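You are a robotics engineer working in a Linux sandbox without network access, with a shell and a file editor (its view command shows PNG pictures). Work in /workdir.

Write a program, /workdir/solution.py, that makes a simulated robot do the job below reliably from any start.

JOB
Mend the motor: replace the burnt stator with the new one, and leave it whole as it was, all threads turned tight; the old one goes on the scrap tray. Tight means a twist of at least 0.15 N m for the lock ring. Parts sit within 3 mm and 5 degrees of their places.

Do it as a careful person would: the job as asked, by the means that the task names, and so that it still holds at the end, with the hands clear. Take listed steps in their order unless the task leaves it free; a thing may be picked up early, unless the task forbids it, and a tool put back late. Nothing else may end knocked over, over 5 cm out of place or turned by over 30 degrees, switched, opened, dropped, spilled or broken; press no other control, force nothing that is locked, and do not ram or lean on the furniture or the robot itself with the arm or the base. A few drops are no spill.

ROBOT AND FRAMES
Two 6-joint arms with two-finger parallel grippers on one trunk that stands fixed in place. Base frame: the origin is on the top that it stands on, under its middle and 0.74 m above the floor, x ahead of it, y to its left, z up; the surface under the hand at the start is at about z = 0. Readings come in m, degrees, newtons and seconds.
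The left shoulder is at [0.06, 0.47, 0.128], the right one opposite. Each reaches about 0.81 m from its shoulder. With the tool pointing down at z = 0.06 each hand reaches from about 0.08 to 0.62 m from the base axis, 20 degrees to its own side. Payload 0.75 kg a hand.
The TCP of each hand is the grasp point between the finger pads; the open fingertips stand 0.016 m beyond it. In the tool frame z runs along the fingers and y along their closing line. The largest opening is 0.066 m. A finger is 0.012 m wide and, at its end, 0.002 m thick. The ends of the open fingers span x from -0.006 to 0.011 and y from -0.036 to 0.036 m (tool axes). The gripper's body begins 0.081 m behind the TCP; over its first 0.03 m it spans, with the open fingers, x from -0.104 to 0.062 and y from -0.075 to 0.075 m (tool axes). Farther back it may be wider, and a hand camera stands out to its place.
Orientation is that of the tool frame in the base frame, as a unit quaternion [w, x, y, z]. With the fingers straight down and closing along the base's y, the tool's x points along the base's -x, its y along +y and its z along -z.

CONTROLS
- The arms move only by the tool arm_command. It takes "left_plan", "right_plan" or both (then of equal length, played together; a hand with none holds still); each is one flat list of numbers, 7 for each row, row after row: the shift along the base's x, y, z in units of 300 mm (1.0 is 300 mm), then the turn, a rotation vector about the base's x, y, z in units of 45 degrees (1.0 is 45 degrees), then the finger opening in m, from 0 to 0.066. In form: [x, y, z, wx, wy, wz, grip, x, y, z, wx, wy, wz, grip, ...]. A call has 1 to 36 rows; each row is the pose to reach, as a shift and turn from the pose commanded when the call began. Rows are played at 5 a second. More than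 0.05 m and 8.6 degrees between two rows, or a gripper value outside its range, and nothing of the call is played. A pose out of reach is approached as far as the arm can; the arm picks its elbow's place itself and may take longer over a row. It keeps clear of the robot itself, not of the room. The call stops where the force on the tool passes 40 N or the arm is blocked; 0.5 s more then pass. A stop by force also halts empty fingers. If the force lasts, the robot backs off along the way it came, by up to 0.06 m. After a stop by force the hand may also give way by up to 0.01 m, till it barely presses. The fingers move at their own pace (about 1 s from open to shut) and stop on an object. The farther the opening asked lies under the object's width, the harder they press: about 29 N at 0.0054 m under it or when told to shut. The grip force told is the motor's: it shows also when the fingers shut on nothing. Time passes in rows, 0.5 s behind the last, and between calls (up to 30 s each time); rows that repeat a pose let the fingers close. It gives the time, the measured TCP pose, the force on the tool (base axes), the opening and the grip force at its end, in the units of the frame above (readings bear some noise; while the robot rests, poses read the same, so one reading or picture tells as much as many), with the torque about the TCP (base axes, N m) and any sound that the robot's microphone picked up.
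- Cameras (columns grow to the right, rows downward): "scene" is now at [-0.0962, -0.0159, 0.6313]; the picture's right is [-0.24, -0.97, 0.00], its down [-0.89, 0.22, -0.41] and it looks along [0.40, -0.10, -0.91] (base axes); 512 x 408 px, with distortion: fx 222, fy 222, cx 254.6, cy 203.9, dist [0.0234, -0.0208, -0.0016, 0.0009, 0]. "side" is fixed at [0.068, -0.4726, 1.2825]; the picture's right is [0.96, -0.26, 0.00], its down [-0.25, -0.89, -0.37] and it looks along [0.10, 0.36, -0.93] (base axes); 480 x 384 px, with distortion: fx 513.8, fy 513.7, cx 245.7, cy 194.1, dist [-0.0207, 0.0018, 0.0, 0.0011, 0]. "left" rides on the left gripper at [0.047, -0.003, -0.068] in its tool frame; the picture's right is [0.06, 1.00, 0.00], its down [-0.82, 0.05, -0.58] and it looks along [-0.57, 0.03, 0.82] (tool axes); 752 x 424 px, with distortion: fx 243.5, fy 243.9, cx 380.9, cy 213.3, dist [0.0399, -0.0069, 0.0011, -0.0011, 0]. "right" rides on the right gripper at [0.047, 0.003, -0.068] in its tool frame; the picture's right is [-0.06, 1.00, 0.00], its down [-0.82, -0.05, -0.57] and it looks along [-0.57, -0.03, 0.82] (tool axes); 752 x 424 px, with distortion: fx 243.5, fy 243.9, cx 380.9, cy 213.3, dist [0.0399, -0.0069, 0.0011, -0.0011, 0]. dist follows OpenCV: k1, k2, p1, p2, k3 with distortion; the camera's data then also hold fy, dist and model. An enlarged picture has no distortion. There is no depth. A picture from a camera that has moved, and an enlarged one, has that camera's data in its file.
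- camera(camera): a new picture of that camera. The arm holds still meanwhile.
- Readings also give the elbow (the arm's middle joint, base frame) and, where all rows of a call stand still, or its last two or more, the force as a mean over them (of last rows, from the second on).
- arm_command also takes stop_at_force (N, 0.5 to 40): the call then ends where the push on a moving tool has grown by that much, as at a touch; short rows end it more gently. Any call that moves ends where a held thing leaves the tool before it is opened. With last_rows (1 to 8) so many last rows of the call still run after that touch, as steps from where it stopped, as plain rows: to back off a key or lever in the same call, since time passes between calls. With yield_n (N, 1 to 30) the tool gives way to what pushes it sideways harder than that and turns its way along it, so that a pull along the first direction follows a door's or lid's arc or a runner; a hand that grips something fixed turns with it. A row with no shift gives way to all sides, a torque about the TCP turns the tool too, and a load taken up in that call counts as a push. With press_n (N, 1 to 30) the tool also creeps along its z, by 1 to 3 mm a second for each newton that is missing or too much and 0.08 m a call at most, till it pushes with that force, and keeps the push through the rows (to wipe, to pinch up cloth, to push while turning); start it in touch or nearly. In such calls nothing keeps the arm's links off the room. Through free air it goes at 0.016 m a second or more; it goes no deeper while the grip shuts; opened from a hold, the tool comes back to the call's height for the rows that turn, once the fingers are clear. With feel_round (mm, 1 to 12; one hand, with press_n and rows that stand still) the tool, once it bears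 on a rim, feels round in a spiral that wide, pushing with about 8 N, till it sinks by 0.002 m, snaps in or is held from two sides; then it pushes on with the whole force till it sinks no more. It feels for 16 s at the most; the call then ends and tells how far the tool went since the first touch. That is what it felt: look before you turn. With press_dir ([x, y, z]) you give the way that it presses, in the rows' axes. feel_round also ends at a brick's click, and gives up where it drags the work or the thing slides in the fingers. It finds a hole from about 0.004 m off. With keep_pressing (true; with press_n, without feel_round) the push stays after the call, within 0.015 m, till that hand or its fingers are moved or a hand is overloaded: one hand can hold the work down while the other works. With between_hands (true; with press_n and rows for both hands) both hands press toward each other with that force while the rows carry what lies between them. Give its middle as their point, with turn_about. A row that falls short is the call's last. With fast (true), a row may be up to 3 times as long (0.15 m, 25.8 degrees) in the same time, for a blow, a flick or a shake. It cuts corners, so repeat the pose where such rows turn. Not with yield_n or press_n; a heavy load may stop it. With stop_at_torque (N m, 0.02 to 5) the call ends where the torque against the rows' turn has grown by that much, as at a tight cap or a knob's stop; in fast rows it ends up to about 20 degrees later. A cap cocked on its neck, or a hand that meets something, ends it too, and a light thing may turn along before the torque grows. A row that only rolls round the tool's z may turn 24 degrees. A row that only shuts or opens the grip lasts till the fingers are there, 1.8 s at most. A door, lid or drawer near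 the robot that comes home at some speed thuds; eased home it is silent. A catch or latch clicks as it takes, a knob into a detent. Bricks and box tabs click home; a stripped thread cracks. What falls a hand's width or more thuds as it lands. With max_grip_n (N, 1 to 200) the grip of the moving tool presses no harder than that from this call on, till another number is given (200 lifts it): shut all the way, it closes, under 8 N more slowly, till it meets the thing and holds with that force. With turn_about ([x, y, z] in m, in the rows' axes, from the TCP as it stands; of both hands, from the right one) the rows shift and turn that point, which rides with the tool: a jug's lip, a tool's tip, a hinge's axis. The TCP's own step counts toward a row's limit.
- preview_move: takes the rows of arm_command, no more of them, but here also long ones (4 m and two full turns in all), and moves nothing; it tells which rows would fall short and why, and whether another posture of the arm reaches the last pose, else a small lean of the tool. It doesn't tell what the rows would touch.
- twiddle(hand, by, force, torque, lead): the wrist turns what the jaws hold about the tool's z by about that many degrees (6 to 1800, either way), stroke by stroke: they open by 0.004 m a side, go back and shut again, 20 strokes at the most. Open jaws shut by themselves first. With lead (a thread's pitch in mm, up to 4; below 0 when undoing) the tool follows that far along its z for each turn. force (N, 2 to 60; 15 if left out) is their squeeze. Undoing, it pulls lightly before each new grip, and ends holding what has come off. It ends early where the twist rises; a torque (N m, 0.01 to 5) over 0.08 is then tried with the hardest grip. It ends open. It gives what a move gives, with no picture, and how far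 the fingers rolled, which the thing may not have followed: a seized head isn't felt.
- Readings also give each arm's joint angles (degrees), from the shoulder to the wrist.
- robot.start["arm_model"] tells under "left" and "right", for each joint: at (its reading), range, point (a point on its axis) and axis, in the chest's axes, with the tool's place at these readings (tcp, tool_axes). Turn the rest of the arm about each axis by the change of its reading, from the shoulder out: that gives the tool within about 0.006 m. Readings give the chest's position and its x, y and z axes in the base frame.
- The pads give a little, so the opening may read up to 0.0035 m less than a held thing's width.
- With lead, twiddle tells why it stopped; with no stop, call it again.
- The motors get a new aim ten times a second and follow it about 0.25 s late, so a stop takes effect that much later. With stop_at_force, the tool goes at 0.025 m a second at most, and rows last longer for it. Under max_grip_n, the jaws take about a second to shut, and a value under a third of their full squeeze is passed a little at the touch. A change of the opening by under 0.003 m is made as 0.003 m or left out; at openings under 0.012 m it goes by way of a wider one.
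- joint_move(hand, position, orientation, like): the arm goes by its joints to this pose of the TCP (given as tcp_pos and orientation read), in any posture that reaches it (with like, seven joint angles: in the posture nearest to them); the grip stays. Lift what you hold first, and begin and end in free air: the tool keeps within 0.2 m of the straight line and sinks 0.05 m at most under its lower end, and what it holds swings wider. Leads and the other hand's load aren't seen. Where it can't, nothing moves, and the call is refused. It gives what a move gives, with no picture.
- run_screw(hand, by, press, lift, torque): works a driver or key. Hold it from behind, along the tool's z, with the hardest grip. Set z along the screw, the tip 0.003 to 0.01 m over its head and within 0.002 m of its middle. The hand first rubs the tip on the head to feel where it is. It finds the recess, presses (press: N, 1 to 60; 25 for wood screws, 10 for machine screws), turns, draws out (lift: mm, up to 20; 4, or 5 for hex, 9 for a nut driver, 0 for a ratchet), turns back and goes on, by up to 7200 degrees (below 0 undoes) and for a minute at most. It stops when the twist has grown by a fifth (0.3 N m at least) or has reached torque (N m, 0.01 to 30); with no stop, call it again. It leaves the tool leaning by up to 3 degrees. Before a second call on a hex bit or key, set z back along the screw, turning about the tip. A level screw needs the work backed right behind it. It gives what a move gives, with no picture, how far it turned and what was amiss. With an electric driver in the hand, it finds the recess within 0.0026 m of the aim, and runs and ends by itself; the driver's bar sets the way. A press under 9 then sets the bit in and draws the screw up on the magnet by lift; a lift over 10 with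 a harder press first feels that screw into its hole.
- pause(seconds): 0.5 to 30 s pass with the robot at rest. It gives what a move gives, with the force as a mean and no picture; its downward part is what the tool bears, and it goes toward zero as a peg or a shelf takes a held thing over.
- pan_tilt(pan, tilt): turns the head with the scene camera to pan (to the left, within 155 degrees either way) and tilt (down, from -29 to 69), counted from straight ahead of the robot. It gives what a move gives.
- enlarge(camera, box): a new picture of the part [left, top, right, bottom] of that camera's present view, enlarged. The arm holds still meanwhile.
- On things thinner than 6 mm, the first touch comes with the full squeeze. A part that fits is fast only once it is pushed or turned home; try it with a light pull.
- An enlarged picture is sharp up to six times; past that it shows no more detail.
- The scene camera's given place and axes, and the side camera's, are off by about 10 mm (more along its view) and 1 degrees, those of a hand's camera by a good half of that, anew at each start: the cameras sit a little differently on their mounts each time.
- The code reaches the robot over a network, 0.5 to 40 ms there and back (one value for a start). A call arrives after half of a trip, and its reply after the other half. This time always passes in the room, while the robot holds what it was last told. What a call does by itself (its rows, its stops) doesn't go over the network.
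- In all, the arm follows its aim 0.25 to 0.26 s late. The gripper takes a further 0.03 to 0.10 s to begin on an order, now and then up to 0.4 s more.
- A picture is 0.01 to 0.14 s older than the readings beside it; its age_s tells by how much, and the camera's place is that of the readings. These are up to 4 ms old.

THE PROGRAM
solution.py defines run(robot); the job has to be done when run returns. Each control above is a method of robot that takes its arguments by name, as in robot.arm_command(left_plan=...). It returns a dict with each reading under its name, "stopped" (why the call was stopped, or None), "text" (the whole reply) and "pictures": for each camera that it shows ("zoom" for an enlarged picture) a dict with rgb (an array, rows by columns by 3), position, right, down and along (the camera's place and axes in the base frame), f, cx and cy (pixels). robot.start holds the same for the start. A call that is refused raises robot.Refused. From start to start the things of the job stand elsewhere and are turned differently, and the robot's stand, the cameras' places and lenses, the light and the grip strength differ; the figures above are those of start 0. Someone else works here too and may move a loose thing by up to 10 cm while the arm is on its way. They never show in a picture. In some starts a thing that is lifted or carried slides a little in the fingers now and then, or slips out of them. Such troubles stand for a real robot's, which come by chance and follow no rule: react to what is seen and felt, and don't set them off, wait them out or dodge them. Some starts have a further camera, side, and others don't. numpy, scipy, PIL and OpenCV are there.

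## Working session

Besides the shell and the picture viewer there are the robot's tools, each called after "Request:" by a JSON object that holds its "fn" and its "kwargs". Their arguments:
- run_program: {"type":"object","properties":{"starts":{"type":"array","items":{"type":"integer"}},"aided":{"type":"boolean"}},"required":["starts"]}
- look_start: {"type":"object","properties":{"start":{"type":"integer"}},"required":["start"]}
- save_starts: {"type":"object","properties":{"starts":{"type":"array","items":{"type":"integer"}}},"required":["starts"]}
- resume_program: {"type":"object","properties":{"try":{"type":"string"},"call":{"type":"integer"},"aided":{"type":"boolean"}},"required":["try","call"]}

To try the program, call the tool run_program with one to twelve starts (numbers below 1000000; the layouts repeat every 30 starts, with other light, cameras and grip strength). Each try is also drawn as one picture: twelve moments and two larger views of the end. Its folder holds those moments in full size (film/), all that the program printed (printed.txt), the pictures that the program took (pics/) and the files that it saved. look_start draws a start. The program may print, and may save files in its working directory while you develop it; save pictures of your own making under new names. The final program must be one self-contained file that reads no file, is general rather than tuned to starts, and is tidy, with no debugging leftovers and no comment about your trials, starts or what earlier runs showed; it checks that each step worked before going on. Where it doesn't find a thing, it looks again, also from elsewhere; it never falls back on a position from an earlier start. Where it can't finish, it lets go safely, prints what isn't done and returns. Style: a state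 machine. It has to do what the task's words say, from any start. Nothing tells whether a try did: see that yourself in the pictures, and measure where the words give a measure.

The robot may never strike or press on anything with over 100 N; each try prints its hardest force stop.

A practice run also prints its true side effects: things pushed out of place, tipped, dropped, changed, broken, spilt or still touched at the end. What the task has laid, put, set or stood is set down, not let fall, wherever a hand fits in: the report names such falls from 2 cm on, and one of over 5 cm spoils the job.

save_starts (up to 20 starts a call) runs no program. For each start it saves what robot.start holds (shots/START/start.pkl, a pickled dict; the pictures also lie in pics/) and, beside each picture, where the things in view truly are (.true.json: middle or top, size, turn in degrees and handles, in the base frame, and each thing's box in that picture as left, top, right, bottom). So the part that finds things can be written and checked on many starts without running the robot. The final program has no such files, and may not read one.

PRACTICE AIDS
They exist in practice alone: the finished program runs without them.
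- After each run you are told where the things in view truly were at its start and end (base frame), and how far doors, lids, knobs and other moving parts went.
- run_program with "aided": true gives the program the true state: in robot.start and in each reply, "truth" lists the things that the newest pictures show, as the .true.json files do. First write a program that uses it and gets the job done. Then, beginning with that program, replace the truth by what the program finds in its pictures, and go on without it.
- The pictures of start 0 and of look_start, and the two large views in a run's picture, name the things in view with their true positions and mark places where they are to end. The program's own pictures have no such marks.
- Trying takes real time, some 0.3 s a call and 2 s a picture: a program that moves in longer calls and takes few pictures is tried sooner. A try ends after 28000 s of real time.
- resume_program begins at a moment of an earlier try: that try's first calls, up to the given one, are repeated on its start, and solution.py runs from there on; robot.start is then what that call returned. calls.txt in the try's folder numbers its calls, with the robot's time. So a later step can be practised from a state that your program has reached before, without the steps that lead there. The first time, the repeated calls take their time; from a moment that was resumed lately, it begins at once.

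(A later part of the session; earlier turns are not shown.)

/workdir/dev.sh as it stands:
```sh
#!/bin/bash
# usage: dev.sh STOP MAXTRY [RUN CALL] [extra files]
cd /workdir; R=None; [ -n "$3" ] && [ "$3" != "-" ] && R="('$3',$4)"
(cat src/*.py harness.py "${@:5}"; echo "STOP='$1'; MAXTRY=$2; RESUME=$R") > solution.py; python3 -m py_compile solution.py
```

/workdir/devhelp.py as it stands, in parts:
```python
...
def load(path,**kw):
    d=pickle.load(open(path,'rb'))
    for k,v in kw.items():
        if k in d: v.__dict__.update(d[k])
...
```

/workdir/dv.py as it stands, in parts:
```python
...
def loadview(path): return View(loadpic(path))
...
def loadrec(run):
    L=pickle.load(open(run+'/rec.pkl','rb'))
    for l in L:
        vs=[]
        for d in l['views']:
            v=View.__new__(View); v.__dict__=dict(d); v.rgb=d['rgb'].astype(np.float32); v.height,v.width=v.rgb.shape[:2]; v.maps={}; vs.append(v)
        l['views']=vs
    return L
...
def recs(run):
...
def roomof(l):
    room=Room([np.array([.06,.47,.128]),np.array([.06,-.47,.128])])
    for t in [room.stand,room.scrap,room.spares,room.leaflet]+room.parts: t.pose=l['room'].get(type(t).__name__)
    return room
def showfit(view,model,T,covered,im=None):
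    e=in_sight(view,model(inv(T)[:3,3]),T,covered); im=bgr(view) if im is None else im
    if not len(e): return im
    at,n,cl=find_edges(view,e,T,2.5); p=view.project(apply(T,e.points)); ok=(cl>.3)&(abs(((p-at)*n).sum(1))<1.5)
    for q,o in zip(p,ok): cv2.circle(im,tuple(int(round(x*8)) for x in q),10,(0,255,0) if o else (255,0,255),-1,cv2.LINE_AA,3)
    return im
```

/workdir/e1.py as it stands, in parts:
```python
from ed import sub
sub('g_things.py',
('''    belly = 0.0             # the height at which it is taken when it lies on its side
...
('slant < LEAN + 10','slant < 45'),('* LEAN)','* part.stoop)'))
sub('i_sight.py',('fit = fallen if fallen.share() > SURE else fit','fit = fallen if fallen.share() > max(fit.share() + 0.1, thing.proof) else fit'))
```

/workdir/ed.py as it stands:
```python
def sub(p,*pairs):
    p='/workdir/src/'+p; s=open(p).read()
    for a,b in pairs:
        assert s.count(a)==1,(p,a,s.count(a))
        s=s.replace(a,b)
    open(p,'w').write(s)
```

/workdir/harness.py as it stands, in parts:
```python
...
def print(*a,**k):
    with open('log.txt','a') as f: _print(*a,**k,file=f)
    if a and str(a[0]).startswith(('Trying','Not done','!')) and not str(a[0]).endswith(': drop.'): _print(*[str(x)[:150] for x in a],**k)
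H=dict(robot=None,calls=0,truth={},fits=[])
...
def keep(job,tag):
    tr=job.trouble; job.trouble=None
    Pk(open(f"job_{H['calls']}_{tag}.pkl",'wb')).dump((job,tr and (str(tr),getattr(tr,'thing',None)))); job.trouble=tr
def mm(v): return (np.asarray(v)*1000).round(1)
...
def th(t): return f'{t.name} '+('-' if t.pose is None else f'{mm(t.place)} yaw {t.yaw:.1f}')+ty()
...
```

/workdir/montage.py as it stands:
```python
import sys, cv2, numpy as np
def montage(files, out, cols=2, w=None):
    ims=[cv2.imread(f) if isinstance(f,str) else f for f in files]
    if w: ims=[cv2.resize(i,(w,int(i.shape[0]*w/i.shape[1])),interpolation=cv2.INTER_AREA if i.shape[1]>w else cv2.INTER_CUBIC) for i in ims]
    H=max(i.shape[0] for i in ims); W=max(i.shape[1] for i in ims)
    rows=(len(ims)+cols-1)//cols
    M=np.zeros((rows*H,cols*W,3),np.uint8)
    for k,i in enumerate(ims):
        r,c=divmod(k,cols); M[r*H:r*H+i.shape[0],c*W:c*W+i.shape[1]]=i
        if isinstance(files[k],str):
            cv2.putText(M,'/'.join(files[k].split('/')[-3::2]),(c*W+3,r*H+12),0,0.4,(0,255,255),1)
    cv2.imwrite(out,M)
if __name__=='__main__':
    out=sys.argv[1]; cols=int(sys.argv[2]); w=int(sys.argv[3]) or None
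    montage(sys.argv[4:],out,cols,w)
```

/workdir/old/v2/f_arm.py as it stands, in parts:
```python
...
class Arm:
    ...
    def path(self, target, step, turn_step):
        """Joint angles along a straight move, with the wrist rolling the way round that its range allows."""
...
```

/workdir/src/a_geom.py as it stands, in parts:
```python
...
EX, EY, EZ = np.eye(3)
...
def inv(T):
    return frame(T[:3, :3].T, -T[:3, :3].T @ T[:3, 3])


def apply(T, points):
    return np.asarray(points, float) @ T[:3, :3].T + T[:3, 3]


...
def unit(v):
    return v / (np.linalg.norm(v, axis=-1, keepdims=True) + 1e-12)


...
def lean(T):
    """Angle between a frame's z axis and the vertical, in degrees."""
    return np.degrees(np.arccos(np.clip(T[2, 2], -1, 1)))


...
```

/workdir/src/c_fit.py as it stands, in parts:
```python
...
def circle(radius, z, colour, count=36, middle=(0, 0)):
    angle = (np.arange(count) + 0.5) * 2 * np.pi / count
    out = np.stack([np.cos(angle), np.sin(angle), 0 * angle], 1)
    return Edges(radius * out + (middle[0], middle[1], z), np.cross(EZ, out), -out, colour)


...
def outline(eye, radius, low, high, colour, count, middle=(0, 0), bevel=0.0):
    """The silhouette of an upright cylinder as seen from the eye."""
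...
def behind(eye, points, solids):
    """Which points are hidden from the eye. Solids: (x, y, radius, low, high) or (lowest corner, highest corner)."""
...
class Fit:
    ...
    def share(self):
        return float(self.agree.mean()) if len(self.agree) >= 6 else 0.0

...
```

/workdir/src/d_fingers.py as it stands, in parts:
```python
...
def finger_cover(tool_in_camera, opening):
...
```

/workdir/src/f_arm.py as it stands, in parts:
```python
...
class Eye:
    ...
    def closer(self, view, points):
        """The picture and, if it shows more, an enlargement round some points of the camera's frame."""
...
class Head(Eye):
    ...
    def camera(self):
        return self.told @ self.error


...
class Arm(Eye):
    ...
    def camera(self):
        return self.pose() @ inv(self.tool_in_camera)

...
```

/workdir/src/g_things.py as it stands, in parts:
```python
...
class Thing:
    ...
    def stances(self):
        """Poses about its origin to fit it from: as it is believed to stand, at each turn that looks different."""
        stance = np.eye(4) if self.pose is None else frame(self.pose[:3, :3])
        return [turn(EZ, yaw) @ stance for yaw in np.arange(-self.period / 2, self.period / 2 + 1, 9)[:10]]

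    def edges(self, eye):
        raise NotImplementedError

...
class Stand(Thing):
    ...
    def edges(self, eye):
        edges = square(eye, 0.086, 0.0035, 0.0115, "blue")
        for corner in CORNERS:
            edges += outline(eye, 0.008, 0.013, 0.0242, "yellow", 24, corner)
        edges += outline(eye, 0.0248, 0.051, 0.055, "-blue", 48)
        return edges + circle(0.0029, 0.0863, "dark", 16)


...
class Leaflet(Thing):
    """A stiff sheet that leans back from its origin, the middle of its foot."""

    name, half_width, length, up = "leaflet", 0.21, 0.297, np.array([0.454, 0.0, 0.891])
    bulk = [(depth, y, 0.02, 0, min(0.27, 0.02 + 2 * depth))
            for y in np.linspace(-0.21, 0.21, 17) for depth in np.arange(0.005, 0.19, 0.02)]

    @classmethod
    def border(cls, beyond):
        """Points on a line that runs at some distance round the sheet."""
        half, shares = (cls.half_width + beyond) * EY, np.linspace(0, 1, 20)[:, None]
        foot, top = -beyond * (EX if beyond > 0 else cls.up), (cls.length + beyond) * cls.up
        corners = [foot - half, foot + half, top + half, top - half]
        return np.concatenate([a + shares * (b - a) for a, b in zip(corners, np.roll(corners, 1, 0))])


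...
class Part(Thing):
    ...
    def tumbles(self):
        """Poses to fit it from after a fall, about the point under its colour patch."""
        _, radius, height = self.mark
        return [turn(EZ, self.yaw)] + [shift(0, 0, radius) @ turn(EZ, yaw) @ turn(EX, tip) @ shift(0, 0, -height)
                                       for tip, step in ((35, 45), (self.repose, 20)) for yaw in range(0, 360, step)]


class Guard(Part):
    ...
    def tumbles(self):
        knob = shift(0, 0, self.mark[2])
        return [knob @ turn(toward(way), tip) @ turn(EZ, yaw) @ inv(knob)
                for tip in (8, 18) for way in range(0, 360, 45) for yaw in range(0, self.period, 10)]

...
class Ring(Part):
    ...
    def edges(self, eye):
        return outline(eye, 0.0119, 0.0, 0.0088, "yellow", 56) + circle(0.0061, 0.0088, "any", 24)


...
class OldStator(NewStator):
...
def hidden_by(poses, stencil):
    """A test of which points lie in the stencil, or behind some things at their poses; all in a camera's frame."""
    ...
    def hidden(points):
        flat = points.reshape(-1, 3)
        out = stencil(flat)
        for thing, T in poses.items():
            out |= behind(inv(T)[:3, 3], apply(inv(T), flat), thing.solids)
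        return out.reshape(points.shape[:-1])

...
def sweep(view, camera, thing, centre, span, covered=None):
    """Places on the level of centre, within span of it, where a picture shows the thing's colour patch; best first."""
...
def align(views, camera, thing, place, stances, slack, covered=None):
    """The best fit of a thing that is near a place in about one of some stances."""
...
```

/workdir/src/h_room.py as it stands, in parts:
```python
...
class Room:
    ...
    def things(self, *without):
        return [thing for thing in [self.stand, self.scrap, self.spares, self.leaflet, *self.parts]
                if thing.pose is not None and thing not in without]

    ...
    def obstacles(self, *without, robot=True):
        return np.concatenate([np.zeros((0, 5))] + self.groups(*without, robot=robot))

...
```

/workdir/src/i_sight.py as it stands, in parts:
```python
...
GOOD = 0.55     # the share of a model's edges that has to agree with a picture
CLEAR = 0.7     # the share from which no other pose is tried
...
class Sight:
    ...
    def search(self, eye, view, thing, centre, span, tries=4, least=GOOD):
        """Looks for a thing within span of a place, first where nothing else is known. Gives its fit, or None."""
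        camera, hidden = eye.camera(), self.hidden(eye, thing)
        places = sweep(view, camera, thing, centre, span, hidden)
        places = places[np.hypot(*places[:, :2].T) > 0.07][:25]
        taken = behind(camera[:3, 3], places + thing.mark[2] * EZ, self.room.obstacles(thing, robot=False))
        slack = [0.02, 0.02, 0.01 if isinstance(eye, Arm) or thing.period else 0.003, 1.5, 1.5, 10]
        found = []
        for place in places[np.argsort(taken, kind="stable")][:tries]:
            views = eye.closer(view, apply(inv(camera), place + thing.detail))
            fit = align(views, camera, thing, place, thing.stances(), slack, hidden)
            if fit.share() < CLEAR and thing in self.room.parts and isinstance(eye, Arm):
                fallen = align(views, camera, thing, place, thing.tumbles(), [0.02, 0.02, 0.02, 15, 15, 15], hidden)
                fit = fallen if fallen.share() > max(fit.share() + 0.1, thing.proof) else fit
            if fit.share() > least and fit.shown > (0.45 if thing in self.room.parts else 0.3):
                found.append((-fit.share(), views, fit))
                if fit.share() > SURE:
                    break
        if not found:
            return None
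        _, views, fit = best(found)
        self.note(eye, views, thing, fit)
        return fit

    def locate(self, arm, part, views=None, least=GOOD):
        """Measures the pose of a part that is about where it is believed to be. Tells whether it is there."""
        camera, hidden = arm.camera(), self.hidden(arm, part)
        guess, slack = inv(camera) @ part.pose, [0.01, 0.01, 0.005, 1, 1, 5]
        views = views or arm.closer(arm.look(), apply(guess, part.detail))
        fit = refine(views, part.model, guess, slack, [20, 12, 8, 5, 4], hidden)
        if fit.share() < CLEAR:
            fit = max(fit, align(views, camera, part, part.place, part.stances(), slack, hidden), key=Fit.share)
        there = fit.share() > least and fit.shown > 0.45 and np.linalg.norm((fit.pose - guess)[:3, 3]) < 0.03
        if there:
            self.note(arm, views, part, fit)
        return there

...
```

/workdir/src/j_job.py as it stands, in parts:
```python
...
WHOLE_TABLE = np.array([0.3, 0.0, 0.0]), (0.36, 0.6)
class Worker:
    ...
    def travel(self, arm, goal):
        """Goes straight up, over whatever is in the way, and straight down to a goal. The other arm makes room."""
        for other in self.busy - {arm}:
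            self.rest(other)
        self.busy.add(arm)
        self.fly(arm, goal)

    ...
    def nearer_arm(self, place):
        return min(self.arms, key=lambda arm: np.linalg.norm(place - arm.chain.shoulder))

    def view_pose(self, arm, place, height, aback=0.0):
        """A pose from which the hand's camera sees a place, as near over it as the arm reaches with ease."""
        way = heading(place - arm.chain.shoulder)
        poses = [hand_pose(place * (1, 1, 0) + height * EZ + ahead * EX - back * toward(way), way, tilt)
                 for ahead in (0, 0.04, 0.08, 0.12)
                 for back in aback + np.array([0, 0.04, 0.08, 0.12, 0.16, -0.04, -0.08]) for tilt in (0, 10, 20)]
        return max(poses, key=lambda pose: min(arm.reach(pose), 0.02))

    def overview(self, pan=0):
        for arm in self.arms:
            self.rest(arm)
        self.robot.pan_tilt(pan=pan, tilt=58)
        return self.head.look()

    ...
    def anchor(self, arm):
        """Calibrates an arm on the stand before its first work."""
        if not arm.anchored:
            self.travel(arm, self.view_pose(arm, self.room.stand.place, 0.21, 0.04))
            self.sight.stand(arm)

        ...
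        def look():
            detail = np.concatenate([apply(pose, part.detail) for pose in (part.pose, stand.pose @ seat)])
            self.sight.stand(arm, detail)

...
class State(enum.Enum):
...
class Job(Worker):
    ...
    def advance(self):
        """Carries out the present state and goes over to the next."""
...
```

View /workdir/v/c.png

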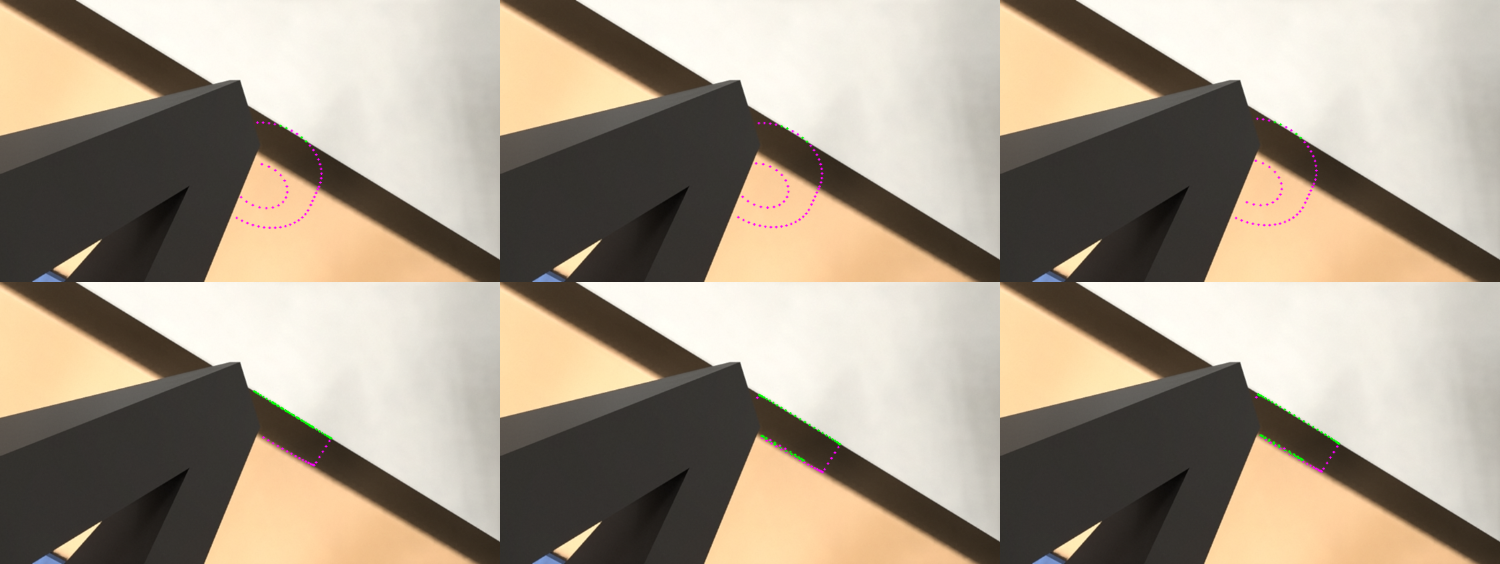

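```bash
cd /workdir && cat > t_e.py <<'EOF'
from ed import sub
sub('g_things.py',("""    name, half_width, length, up = "leaflet", 0.21, 0.297, np.array([0.454, 0.0, 0.891])
""","""    name, half_width, length, up = "leaflet", 0.21, 0.297, np.array([0.454, 0.0, 0.891])
    solids = [((depth, -0.21, 0), (depth + 0.03, 0.21, 2 * depth)) for depth in np.arange(0.015, 0.14, 0.03)]
"""))
sub('i_sight.py',("""            if fit.share() > least and fit.shown > (0.45 if thing in self.room.parts else 0.3):
""","""            if fit.share() > least and self.credible(camera, thing, fit):
"""),("""    def locate(self, arm, part, views=None, least=GOOD):
""","""    def credible(self, camera, thing, fit):
        \"\"\"Whether enough of a thing is in sight at a fit's pose and, if it is a part, all of it is above the table.\"\"\"
        if thing not in self.room.parts:
            return fit.shown > 0.3
        points = apply(camera @ fit.pose, thing.edges(inv(fit.pose)[:3, 3]).points)
        return fit.shown > 0.45 and points[:, 2].min() > -0.012

    def locate(self, arm, part, views=None, least=GOOD):
"""))
EOF
python3 t_e.py; cat > t_x.py <<'EOF'
from dv import *
import collections
d=collections.defaultdict(list); hidn=[]
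for run in sorted(glob.glob('runs/0[4-7]*')):
    if not os.path.exists(run+'/rec.pkl'): continue
    try: L=pickle.load(open(run+'/rec.pkl','rb'))
    except Exception as e: continue
    for l in L:
        if l['tag'] not in ('search','locate') or l['pose'] is None or 'room' not in l: continue
        if l['pre'] is not None and np.array_equal(l['pre'],l['pose']): continue
        room=roomof(l); part=[t for t in room.things() if type(t).__name__==l['thing']][0]
        pts=apply(l['pose'],part.edges(apply(inv(l['pose']),l['cam'][:3,3])).points)
        if part in room.parts and l['tag']=='search': d[l['thing'],l['hand']=='scene'].append((round(pts[:,2].min()*1000,1),round(lean(l['pose'])),run[5:],l['call']))
        if room.leaflet.pose is not None:
            T=inv(room.leaflet.pose); h=behind(apply(T,l['cam'][:3,3]),apply(T,pts),Leaflet.solids).mean()
            if h>0: print('hidden',run,l['call'],l['thing'],h,l['pose'][:3,3])
for k,v in d.items(): v.sort(); print(k,len(v),v[:5])
EOF
python3 t_x.py
```

```text
('Ring', False) 134 [(np.float64(-16.8), 115, '045_start44', 234), (np.float64(-15.6), 118, '045_start44', 296), (np.float64(-9.4), 97, '070_start6011', 477), (np.float64(-8.0), 97, '070_start6011', 499), (np.float64(-7.7), 97, '070_start6011', 527)]
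('Rotor', False) 134 [(np.float64(-2.7), 0, '077_start6034', 520), (np.float64(-2.4), 0, '051_start66', 334), (np.float64(-2.1), 0, '070_start6003', 527), (np.float64(-1.8), 0, '067_start3018', 537), (np.float64(-1.7), 0, '051_start66', 351)]
('NewStator', False) 106 [(np.float64(1.7), 0, '045_start9', 322), (np.float64(2.6), 0, '045_start9', 376), (np.float64(3.7), 0, '042_start3', 684), (np.float64(4.1), 0, '042_start3', 656), (np.float64(5.5), 0, '070_start6009', 222)]
('NewStator', True) 94 [(np.float64(1.3), 0, '047_start74', 18), (np.float64(1.5), 0, '046_start30', 265), (np.float64(1.6), 0, '046_start42', 18), (np.float64(1.6), 0, '046_start46', 21), (np.float64(1.6), 0, '054_start72', 15)]
('OldStator', False) 15 [(np.float64(2.2), 0, '045_start33', 320), (np.float64(2.6), 0, '044_start17', 207), (np.float64(2.6), 0, '077_start6036', 254), (np.float64(2.9), 0, '044_start15', 304), (np.float64(2.9), 0, '044_start17', 202)]
('Guard', False) 116 [(np.float64(2.7), 9, '045_start44', 51), (np.float64(3.2), 0, '045_start18', 55), (np.float64(3.3), 0, '046_start46', 583), (np.float64(3.4), 0, '077_start6046', 592), (np.float64(3.5), 0, '077_start6034', 578)]
('Guard', True) 12 [(np.float64(6.9), 0, '054_start71', 751), (np.float64(7.4), 0, '054_start71', 769), (np.float64(7.4), 0, '054_start71', 858), (np.float64(7.7), 0, '054_start71', 840), (np.float64(13.2), 0, '044_start39', 73)]
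('Rotor', True) 2 [(np.float64(0.7), 0, '047_start70', 571), (np.float64(0.7), 0, '047_start70', 583)]
('Ring', True) 3 [(np.float64(-0.9), 90, '070_start6011', 574), (np.float64(-0.1), 0, '070_start6011', 382), (np.float64(-0.0), 0, '070_start6011', 397)]
```

```bash
cd /workdir && cat > t_x.py <<'EOF'
from dv import *
ims=[]
for run,calls in (('runs/045_start44',(234,296)),('runs/070_start6011',(477,499,527,574))):
    for l in recs(run):
        if l['call'] in calls and l['tag']=='search':
            v=loadview(l['files'][-1]); T=inv(l['cam'])@l['pose']; print(run,l['call'],l['pose'][:3,3],lean(l['pose']))
            ims.append(cv2.resize(showfit(v,Ring().model,T,None),(500,282)))
ims+=[0*ims[0]]*(-len(ims)%3)
cv2.imwrite('v/c.png',np.vstack([np.hstack(ims[i:i+3]) for i in range(0,len(ims),3)]))
EOF
python3 t_x.py; grep -h "lock ring" runs/0[4-7]*/log.txt | grep -c "search"
```

```text
runs/045_start44 234 [ 0.3832  0.0903 -0.006 ] 114.54256184981399
runs/045_start44 296 [ 0.3827  0.0895 -0.0051] 117.82234963566778
runs/070_start6011 477 [ 0.2267 -0.2601 -0.0023] 97.00774081346755
runs/070_start6011 499 [ 0.2254 -0.2575 -0.0009] 96.65232549781108
runs/070_start6011 527 [ 0.2256 -0.2577 -0.0007] 96.55424503236391
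runs/070_start6011 574 [0.3547 0.0044 0.0109] 89.55850574011419
160
```

View /workdir/v/c.png

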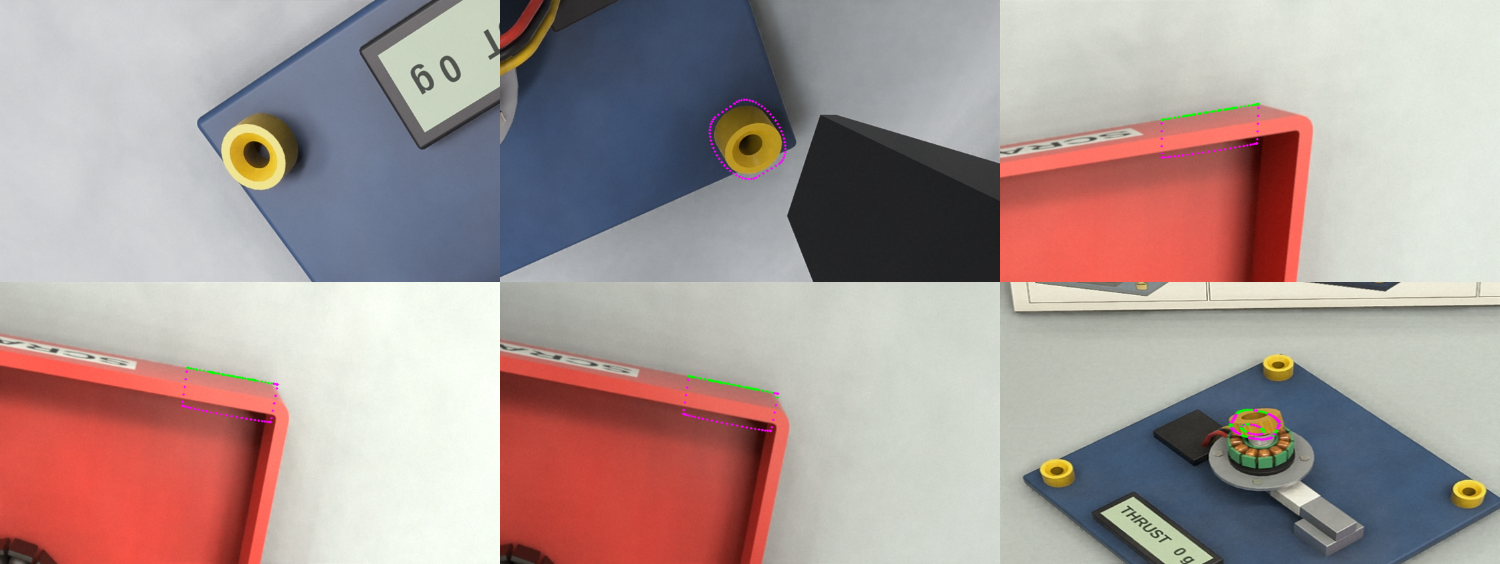

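```bash
cd /workdir && cat > t_e.py <<'EOF'
from ed import sub
sub('g_things.py',("""        return outline(eye, 0.0119, 0.0, 0.0088, "yellow", 56) + circle(0.0061, 0.0088, "any", 24)
""","""        edges, bore_shows = outline(eye, 0.0119, 0.0, 0.0088, "yellow", 56), unit(eye)[2] > 0.3
        return edges + circle(0.0061, 0.0088, "any", 24) if bore_shows else edges
"""))
sub('i_sight.py',("points[:, 2].min() > -0.012","points[:, 2].min() > -0.01"))
EOF
python3 t_e.py; cat > t_x.py <<'EOF'
from dv import *
ims=[]
for run in sorted(glob.glob('runs/0[3-7]*')):
    if not os.path.exists(run+'/rec.pkl'): continue
    try: L=pickle.load(open(run+'/rec.pkl','rb'))
    except Exception as e: continue
    if not any(l.get('thing')=='Ring' and l.get('pose') is not None and lean(l['pose'])>30 for l in L): continue
    try: L=recs(run)
    except Exception as e: print(run,'skip'); continue
    for l in L:
        if l['tag'] not in('search','locate') or l['thing']!='Ring' or l['pose'] is None or lean(l['pose'])<30 or l['tic'] is None: continue
        if l['pre'] is not None and np.array_equal(l['pre'],l['pose']): continue
        room=roomof(l); ring=room.ring; cam=l['cam']; views=[loadview(f) for f in l['files']]
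        poses={o:inv(cam)@o.pose for o in room.things(ring) if o.solids}
        hid=hidden_by(poses,finger_cover(l['tic'],l['opening']))
        place=apply(l['pose'],.006*EZ); ray=place-cam[:3,3]; place=cam[:3,3]+ray*(.006-cam[2,3])/ray[2]; place[2]=0
        f=align(views,cam,ring,place,ring.tumbles(),[0.02, 0.02, 0.02, 15, 15, 15],hid); P=cam@f.pose
        ok=Sight(room).credible(cam,ring,f)
        print(len(ims),run,l['call'],l['tag'],'share %.2f shown %.2f lean %.0f'%(f.share(),f.shown,lean(P)),P[:3,3],ok)
        im=cv2.resize(showfit(views[-1],ring.model,f.pose,hid),(376,212)); cv2.putText(im,f'{len(ims)} {f.share():.2f} {ok}',(5,15),0,.5,(0,0,255)); ims.append(im)
ims+=[0*ims[0]]*(-len(ims)%4)
cv2.imwrite('v/c.png',np.vstack([np.hstack(ims[i:i+4]) for i in range(0,len(ims),4)]))
EOF
python3 t_x.py
```

```text
0 runs/041_start3 267 search share 0.98 shown 1.00 lean 90 [0.4835 0.6112 0.0147] True
1 runs/041_start3 271 locate share 0.98 shown 1.00 lean 90 [0.4835 0.6113 0.0152] True
2 runs/041_start3 275 locate share 0.98 shown 1.00 lean 90 [0.4837 0.6116 0.0139] True
3 runs/044_start16 182 search share 0.95 shown 0.88 lean 41 [0.1847 0.1086 0.0243] True
4 runs/044_start16 187 locate share 0.99 shown 0.89 lean 41 [0.187  0.1081 0.0213] True
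5 runs/044_start16 191 locate share 0.98 shown 0.88 lean 41 [0.1863 0.1084 0.0209] True
6 runs/044_start18 206 search share 0.99 shown 1.00 lean 48 [0.3096 0.1322 0.013 ] True
7 runs/044_start18 211 locate share 0.99 shown 1.00 lean 136 [0.3167 0.1354 0.0169] True
8 runs/044_start18 215 locate share 0.93 shown 0.94 lean 34 [0.3128 0.1321 0.0087] True
9 runs/045_start44 234 search share 0.21 shown 0.42 lean 2 [0.3795 0.0933 0.0005] False
10 runs/045_start44 296 search share 0.15 shown 0.52 lean 30 [0.3757 0.0868 0.002 ] True
11 runs/070_start6011 454 search share 0.91 shown 0.48 lean 80 [ 0.2738 -0.3317  0.0058] True
12 runs/070_start6011 477 search share 0.88 shown 0.50 lean 97 [ 0.2285 -0.2645  0.0093] True
13 runs/070_start6011 499 search share 0.51 shown 0.86 lean 96 [ 0.2267 -0.2599  0.0034] True
14 runs/070_start6011 527 search share 0.48 shown 0.86 lean 97 [ 0.2269 -0.2591 -0.001 ] True
15 runs/070_start6011 538 search share 0.69 shown 0.65 lean 90 [ 0.1927 -0.2897 -0.0004] False
16 runs/070_start6011 579 search share 0.69 shown 0.89 lean 96 [ 0.3312  0.     -0.0327] False
17 runs/074_start6011 375 locate share 0.50 shown 0.82 lean 116 [0.302  0.0049 0.083 ] True
18 runs/075_start6011 376 locate share 0.36 shown 0.89 lean 103 [ 0.2168 -0.0493  0.0419] True
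```

View /workdir/v/c.png

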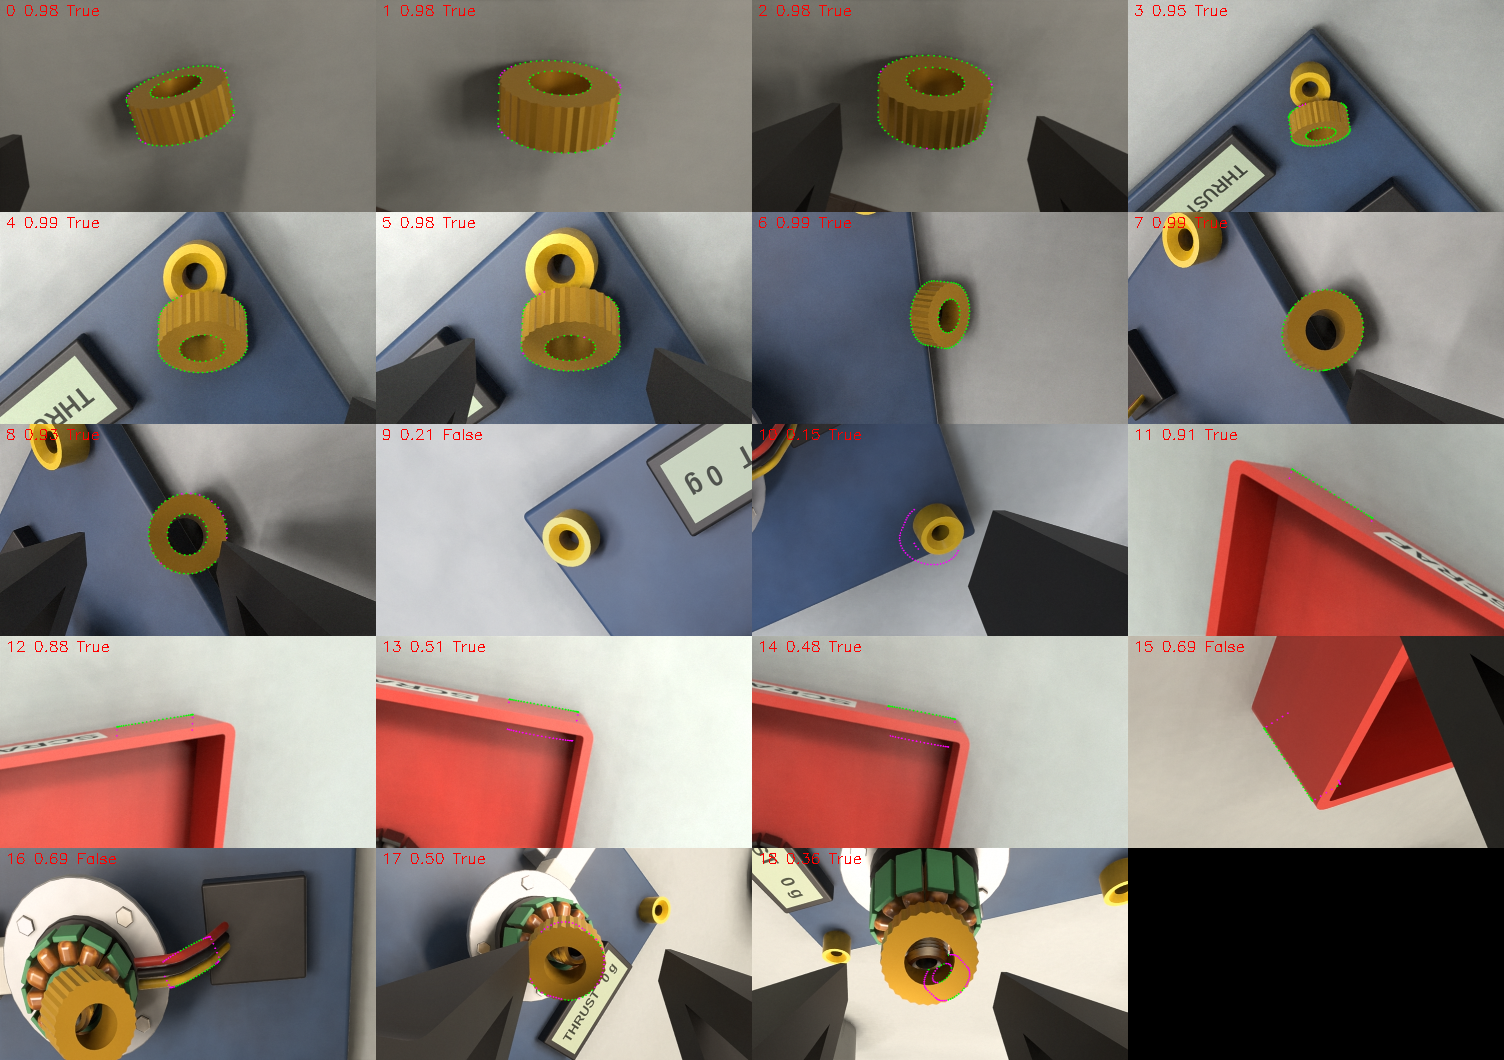

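```bash
cd /workdir && cat > x_false.py <<'EOF'

FALSE=[]
def probe(job,eye,view,thing,centre,span):
    s=job.sight; camera,hidden=eye.camera(),s.hidden(eye,thing)
    places=sweep(view,camera,thing,centre,span,hidden); places=places[np.hypot(*places[:,:2].T)>0.07][:25]
    taken=behind(camera[:3,3],places+thing.mark[2]*EZ,job.room.obstacles(thing,robot=False))
    slack=[0.02,0.02,0.01 if isinstance(eye,Arm) or thing.period else 0.003,1.5,1.5,10]; out=[]
    for k in np.argsort(taken,kind='stable')[:4]:
        place=places[k]
        views=eye.closer(view,apply(inv(camera),place+thing.detail))
        fit=align(views,camera,thing,place,thing.stances(),slack,hidden)
        if fit.share()<CLEAR and isinstance(eye,Arm):
            fallen=align(views,camera,thing,place,thing.tumbles(),[0.02,0.02,0.02,15,15,15],hidden)
            fit=fallen if fallen.share()>max(fit.share()+0.1,thing.proof) else fit
        P=camera@fit.pose; d=np.linalg.norm(P[:3,3]-thing.place); ok=fit.share()>GOOD and s.credible(camera,thing,fit)
        kind='TRUE' if d<.035 and ok else 'missed' if np.linalg.norm(place-thing.place*(1,1,0))<.03 else 'FALSE' if ok else 'rej' if fit.share()>GOOD else 'no'
        out.append(f"{kind}{'*'*int(taken[k])} {fit.share():.2f}/{fit.shown:.2f}"+(f" {mm(P[:3,3])} lean {lean(P):.0f} call {H['calls']}" if kind in('FALSE','missed','rej') else ''))
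        if kind in('FALSE','missed'):
            FALSE.append(dict(kind=kind,call=H['calls'],thing=type(thing).__name__,hand=eye.name,fit=fit.pose,share=fit.share(),shown=fit.shown,pose=P,cam=camera,place=place,tic=getattr(eye,'tool_in_camera',None),opening=getattr(eye,'opening',0),room={type(t).__name__:t.pose for t in job.room.things()})); pickle.dump(FALSE,open('false.pkl','wb'))
    print(f"  probe {eye.name} {thing.name} at {mm(centre)}: "+' | '.join(out))
def tour(job,things):
    for pan in (0,20,-20):
        view=job.overview(pan)
        for t in things: probe(job,job.head,view,t,*WHOLE_TABLE)
    for place in [np.array([x,y,0.0]) for y in (-.42,-.2,0.0,0.2,0.42) for x in (0.15,0.33) if x>abs(y)/2]:
        arm=job.nearer_arm(place); job.anchor(arm); job.travel(arm,job.view_pose(arm,place,0.2,0.04)); view=arm.look()
        for t in things: probe(job,arm,view,t,place,(.2,.2))
    job.overview(0)
def custom(job):
    t0=time.time()
    for stop,things in (('FIT_STATOR',('old','new')),('RING_ON',('ring','rotor','guard'))):
        while job.state is not State.END and job.state.name!=stop:
            print(f"== {job.state.name} call {H['calls']} t={H.get('t')} real {time.time()-t0:.0f}s cpu {time.process_time():.0f}s"); job.advance(); keep(job,job.state.name)
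        for t in job.room.things(): print('  believed',th(t))
        tour(job,[getattr(job.room,n) for n in things])
    print(f"!== done call {H['calls']} real {time.time()-t0:.0f}s")
EOF
./dev.sh END 8 - - x_false.py
```

```text
(no output)
```

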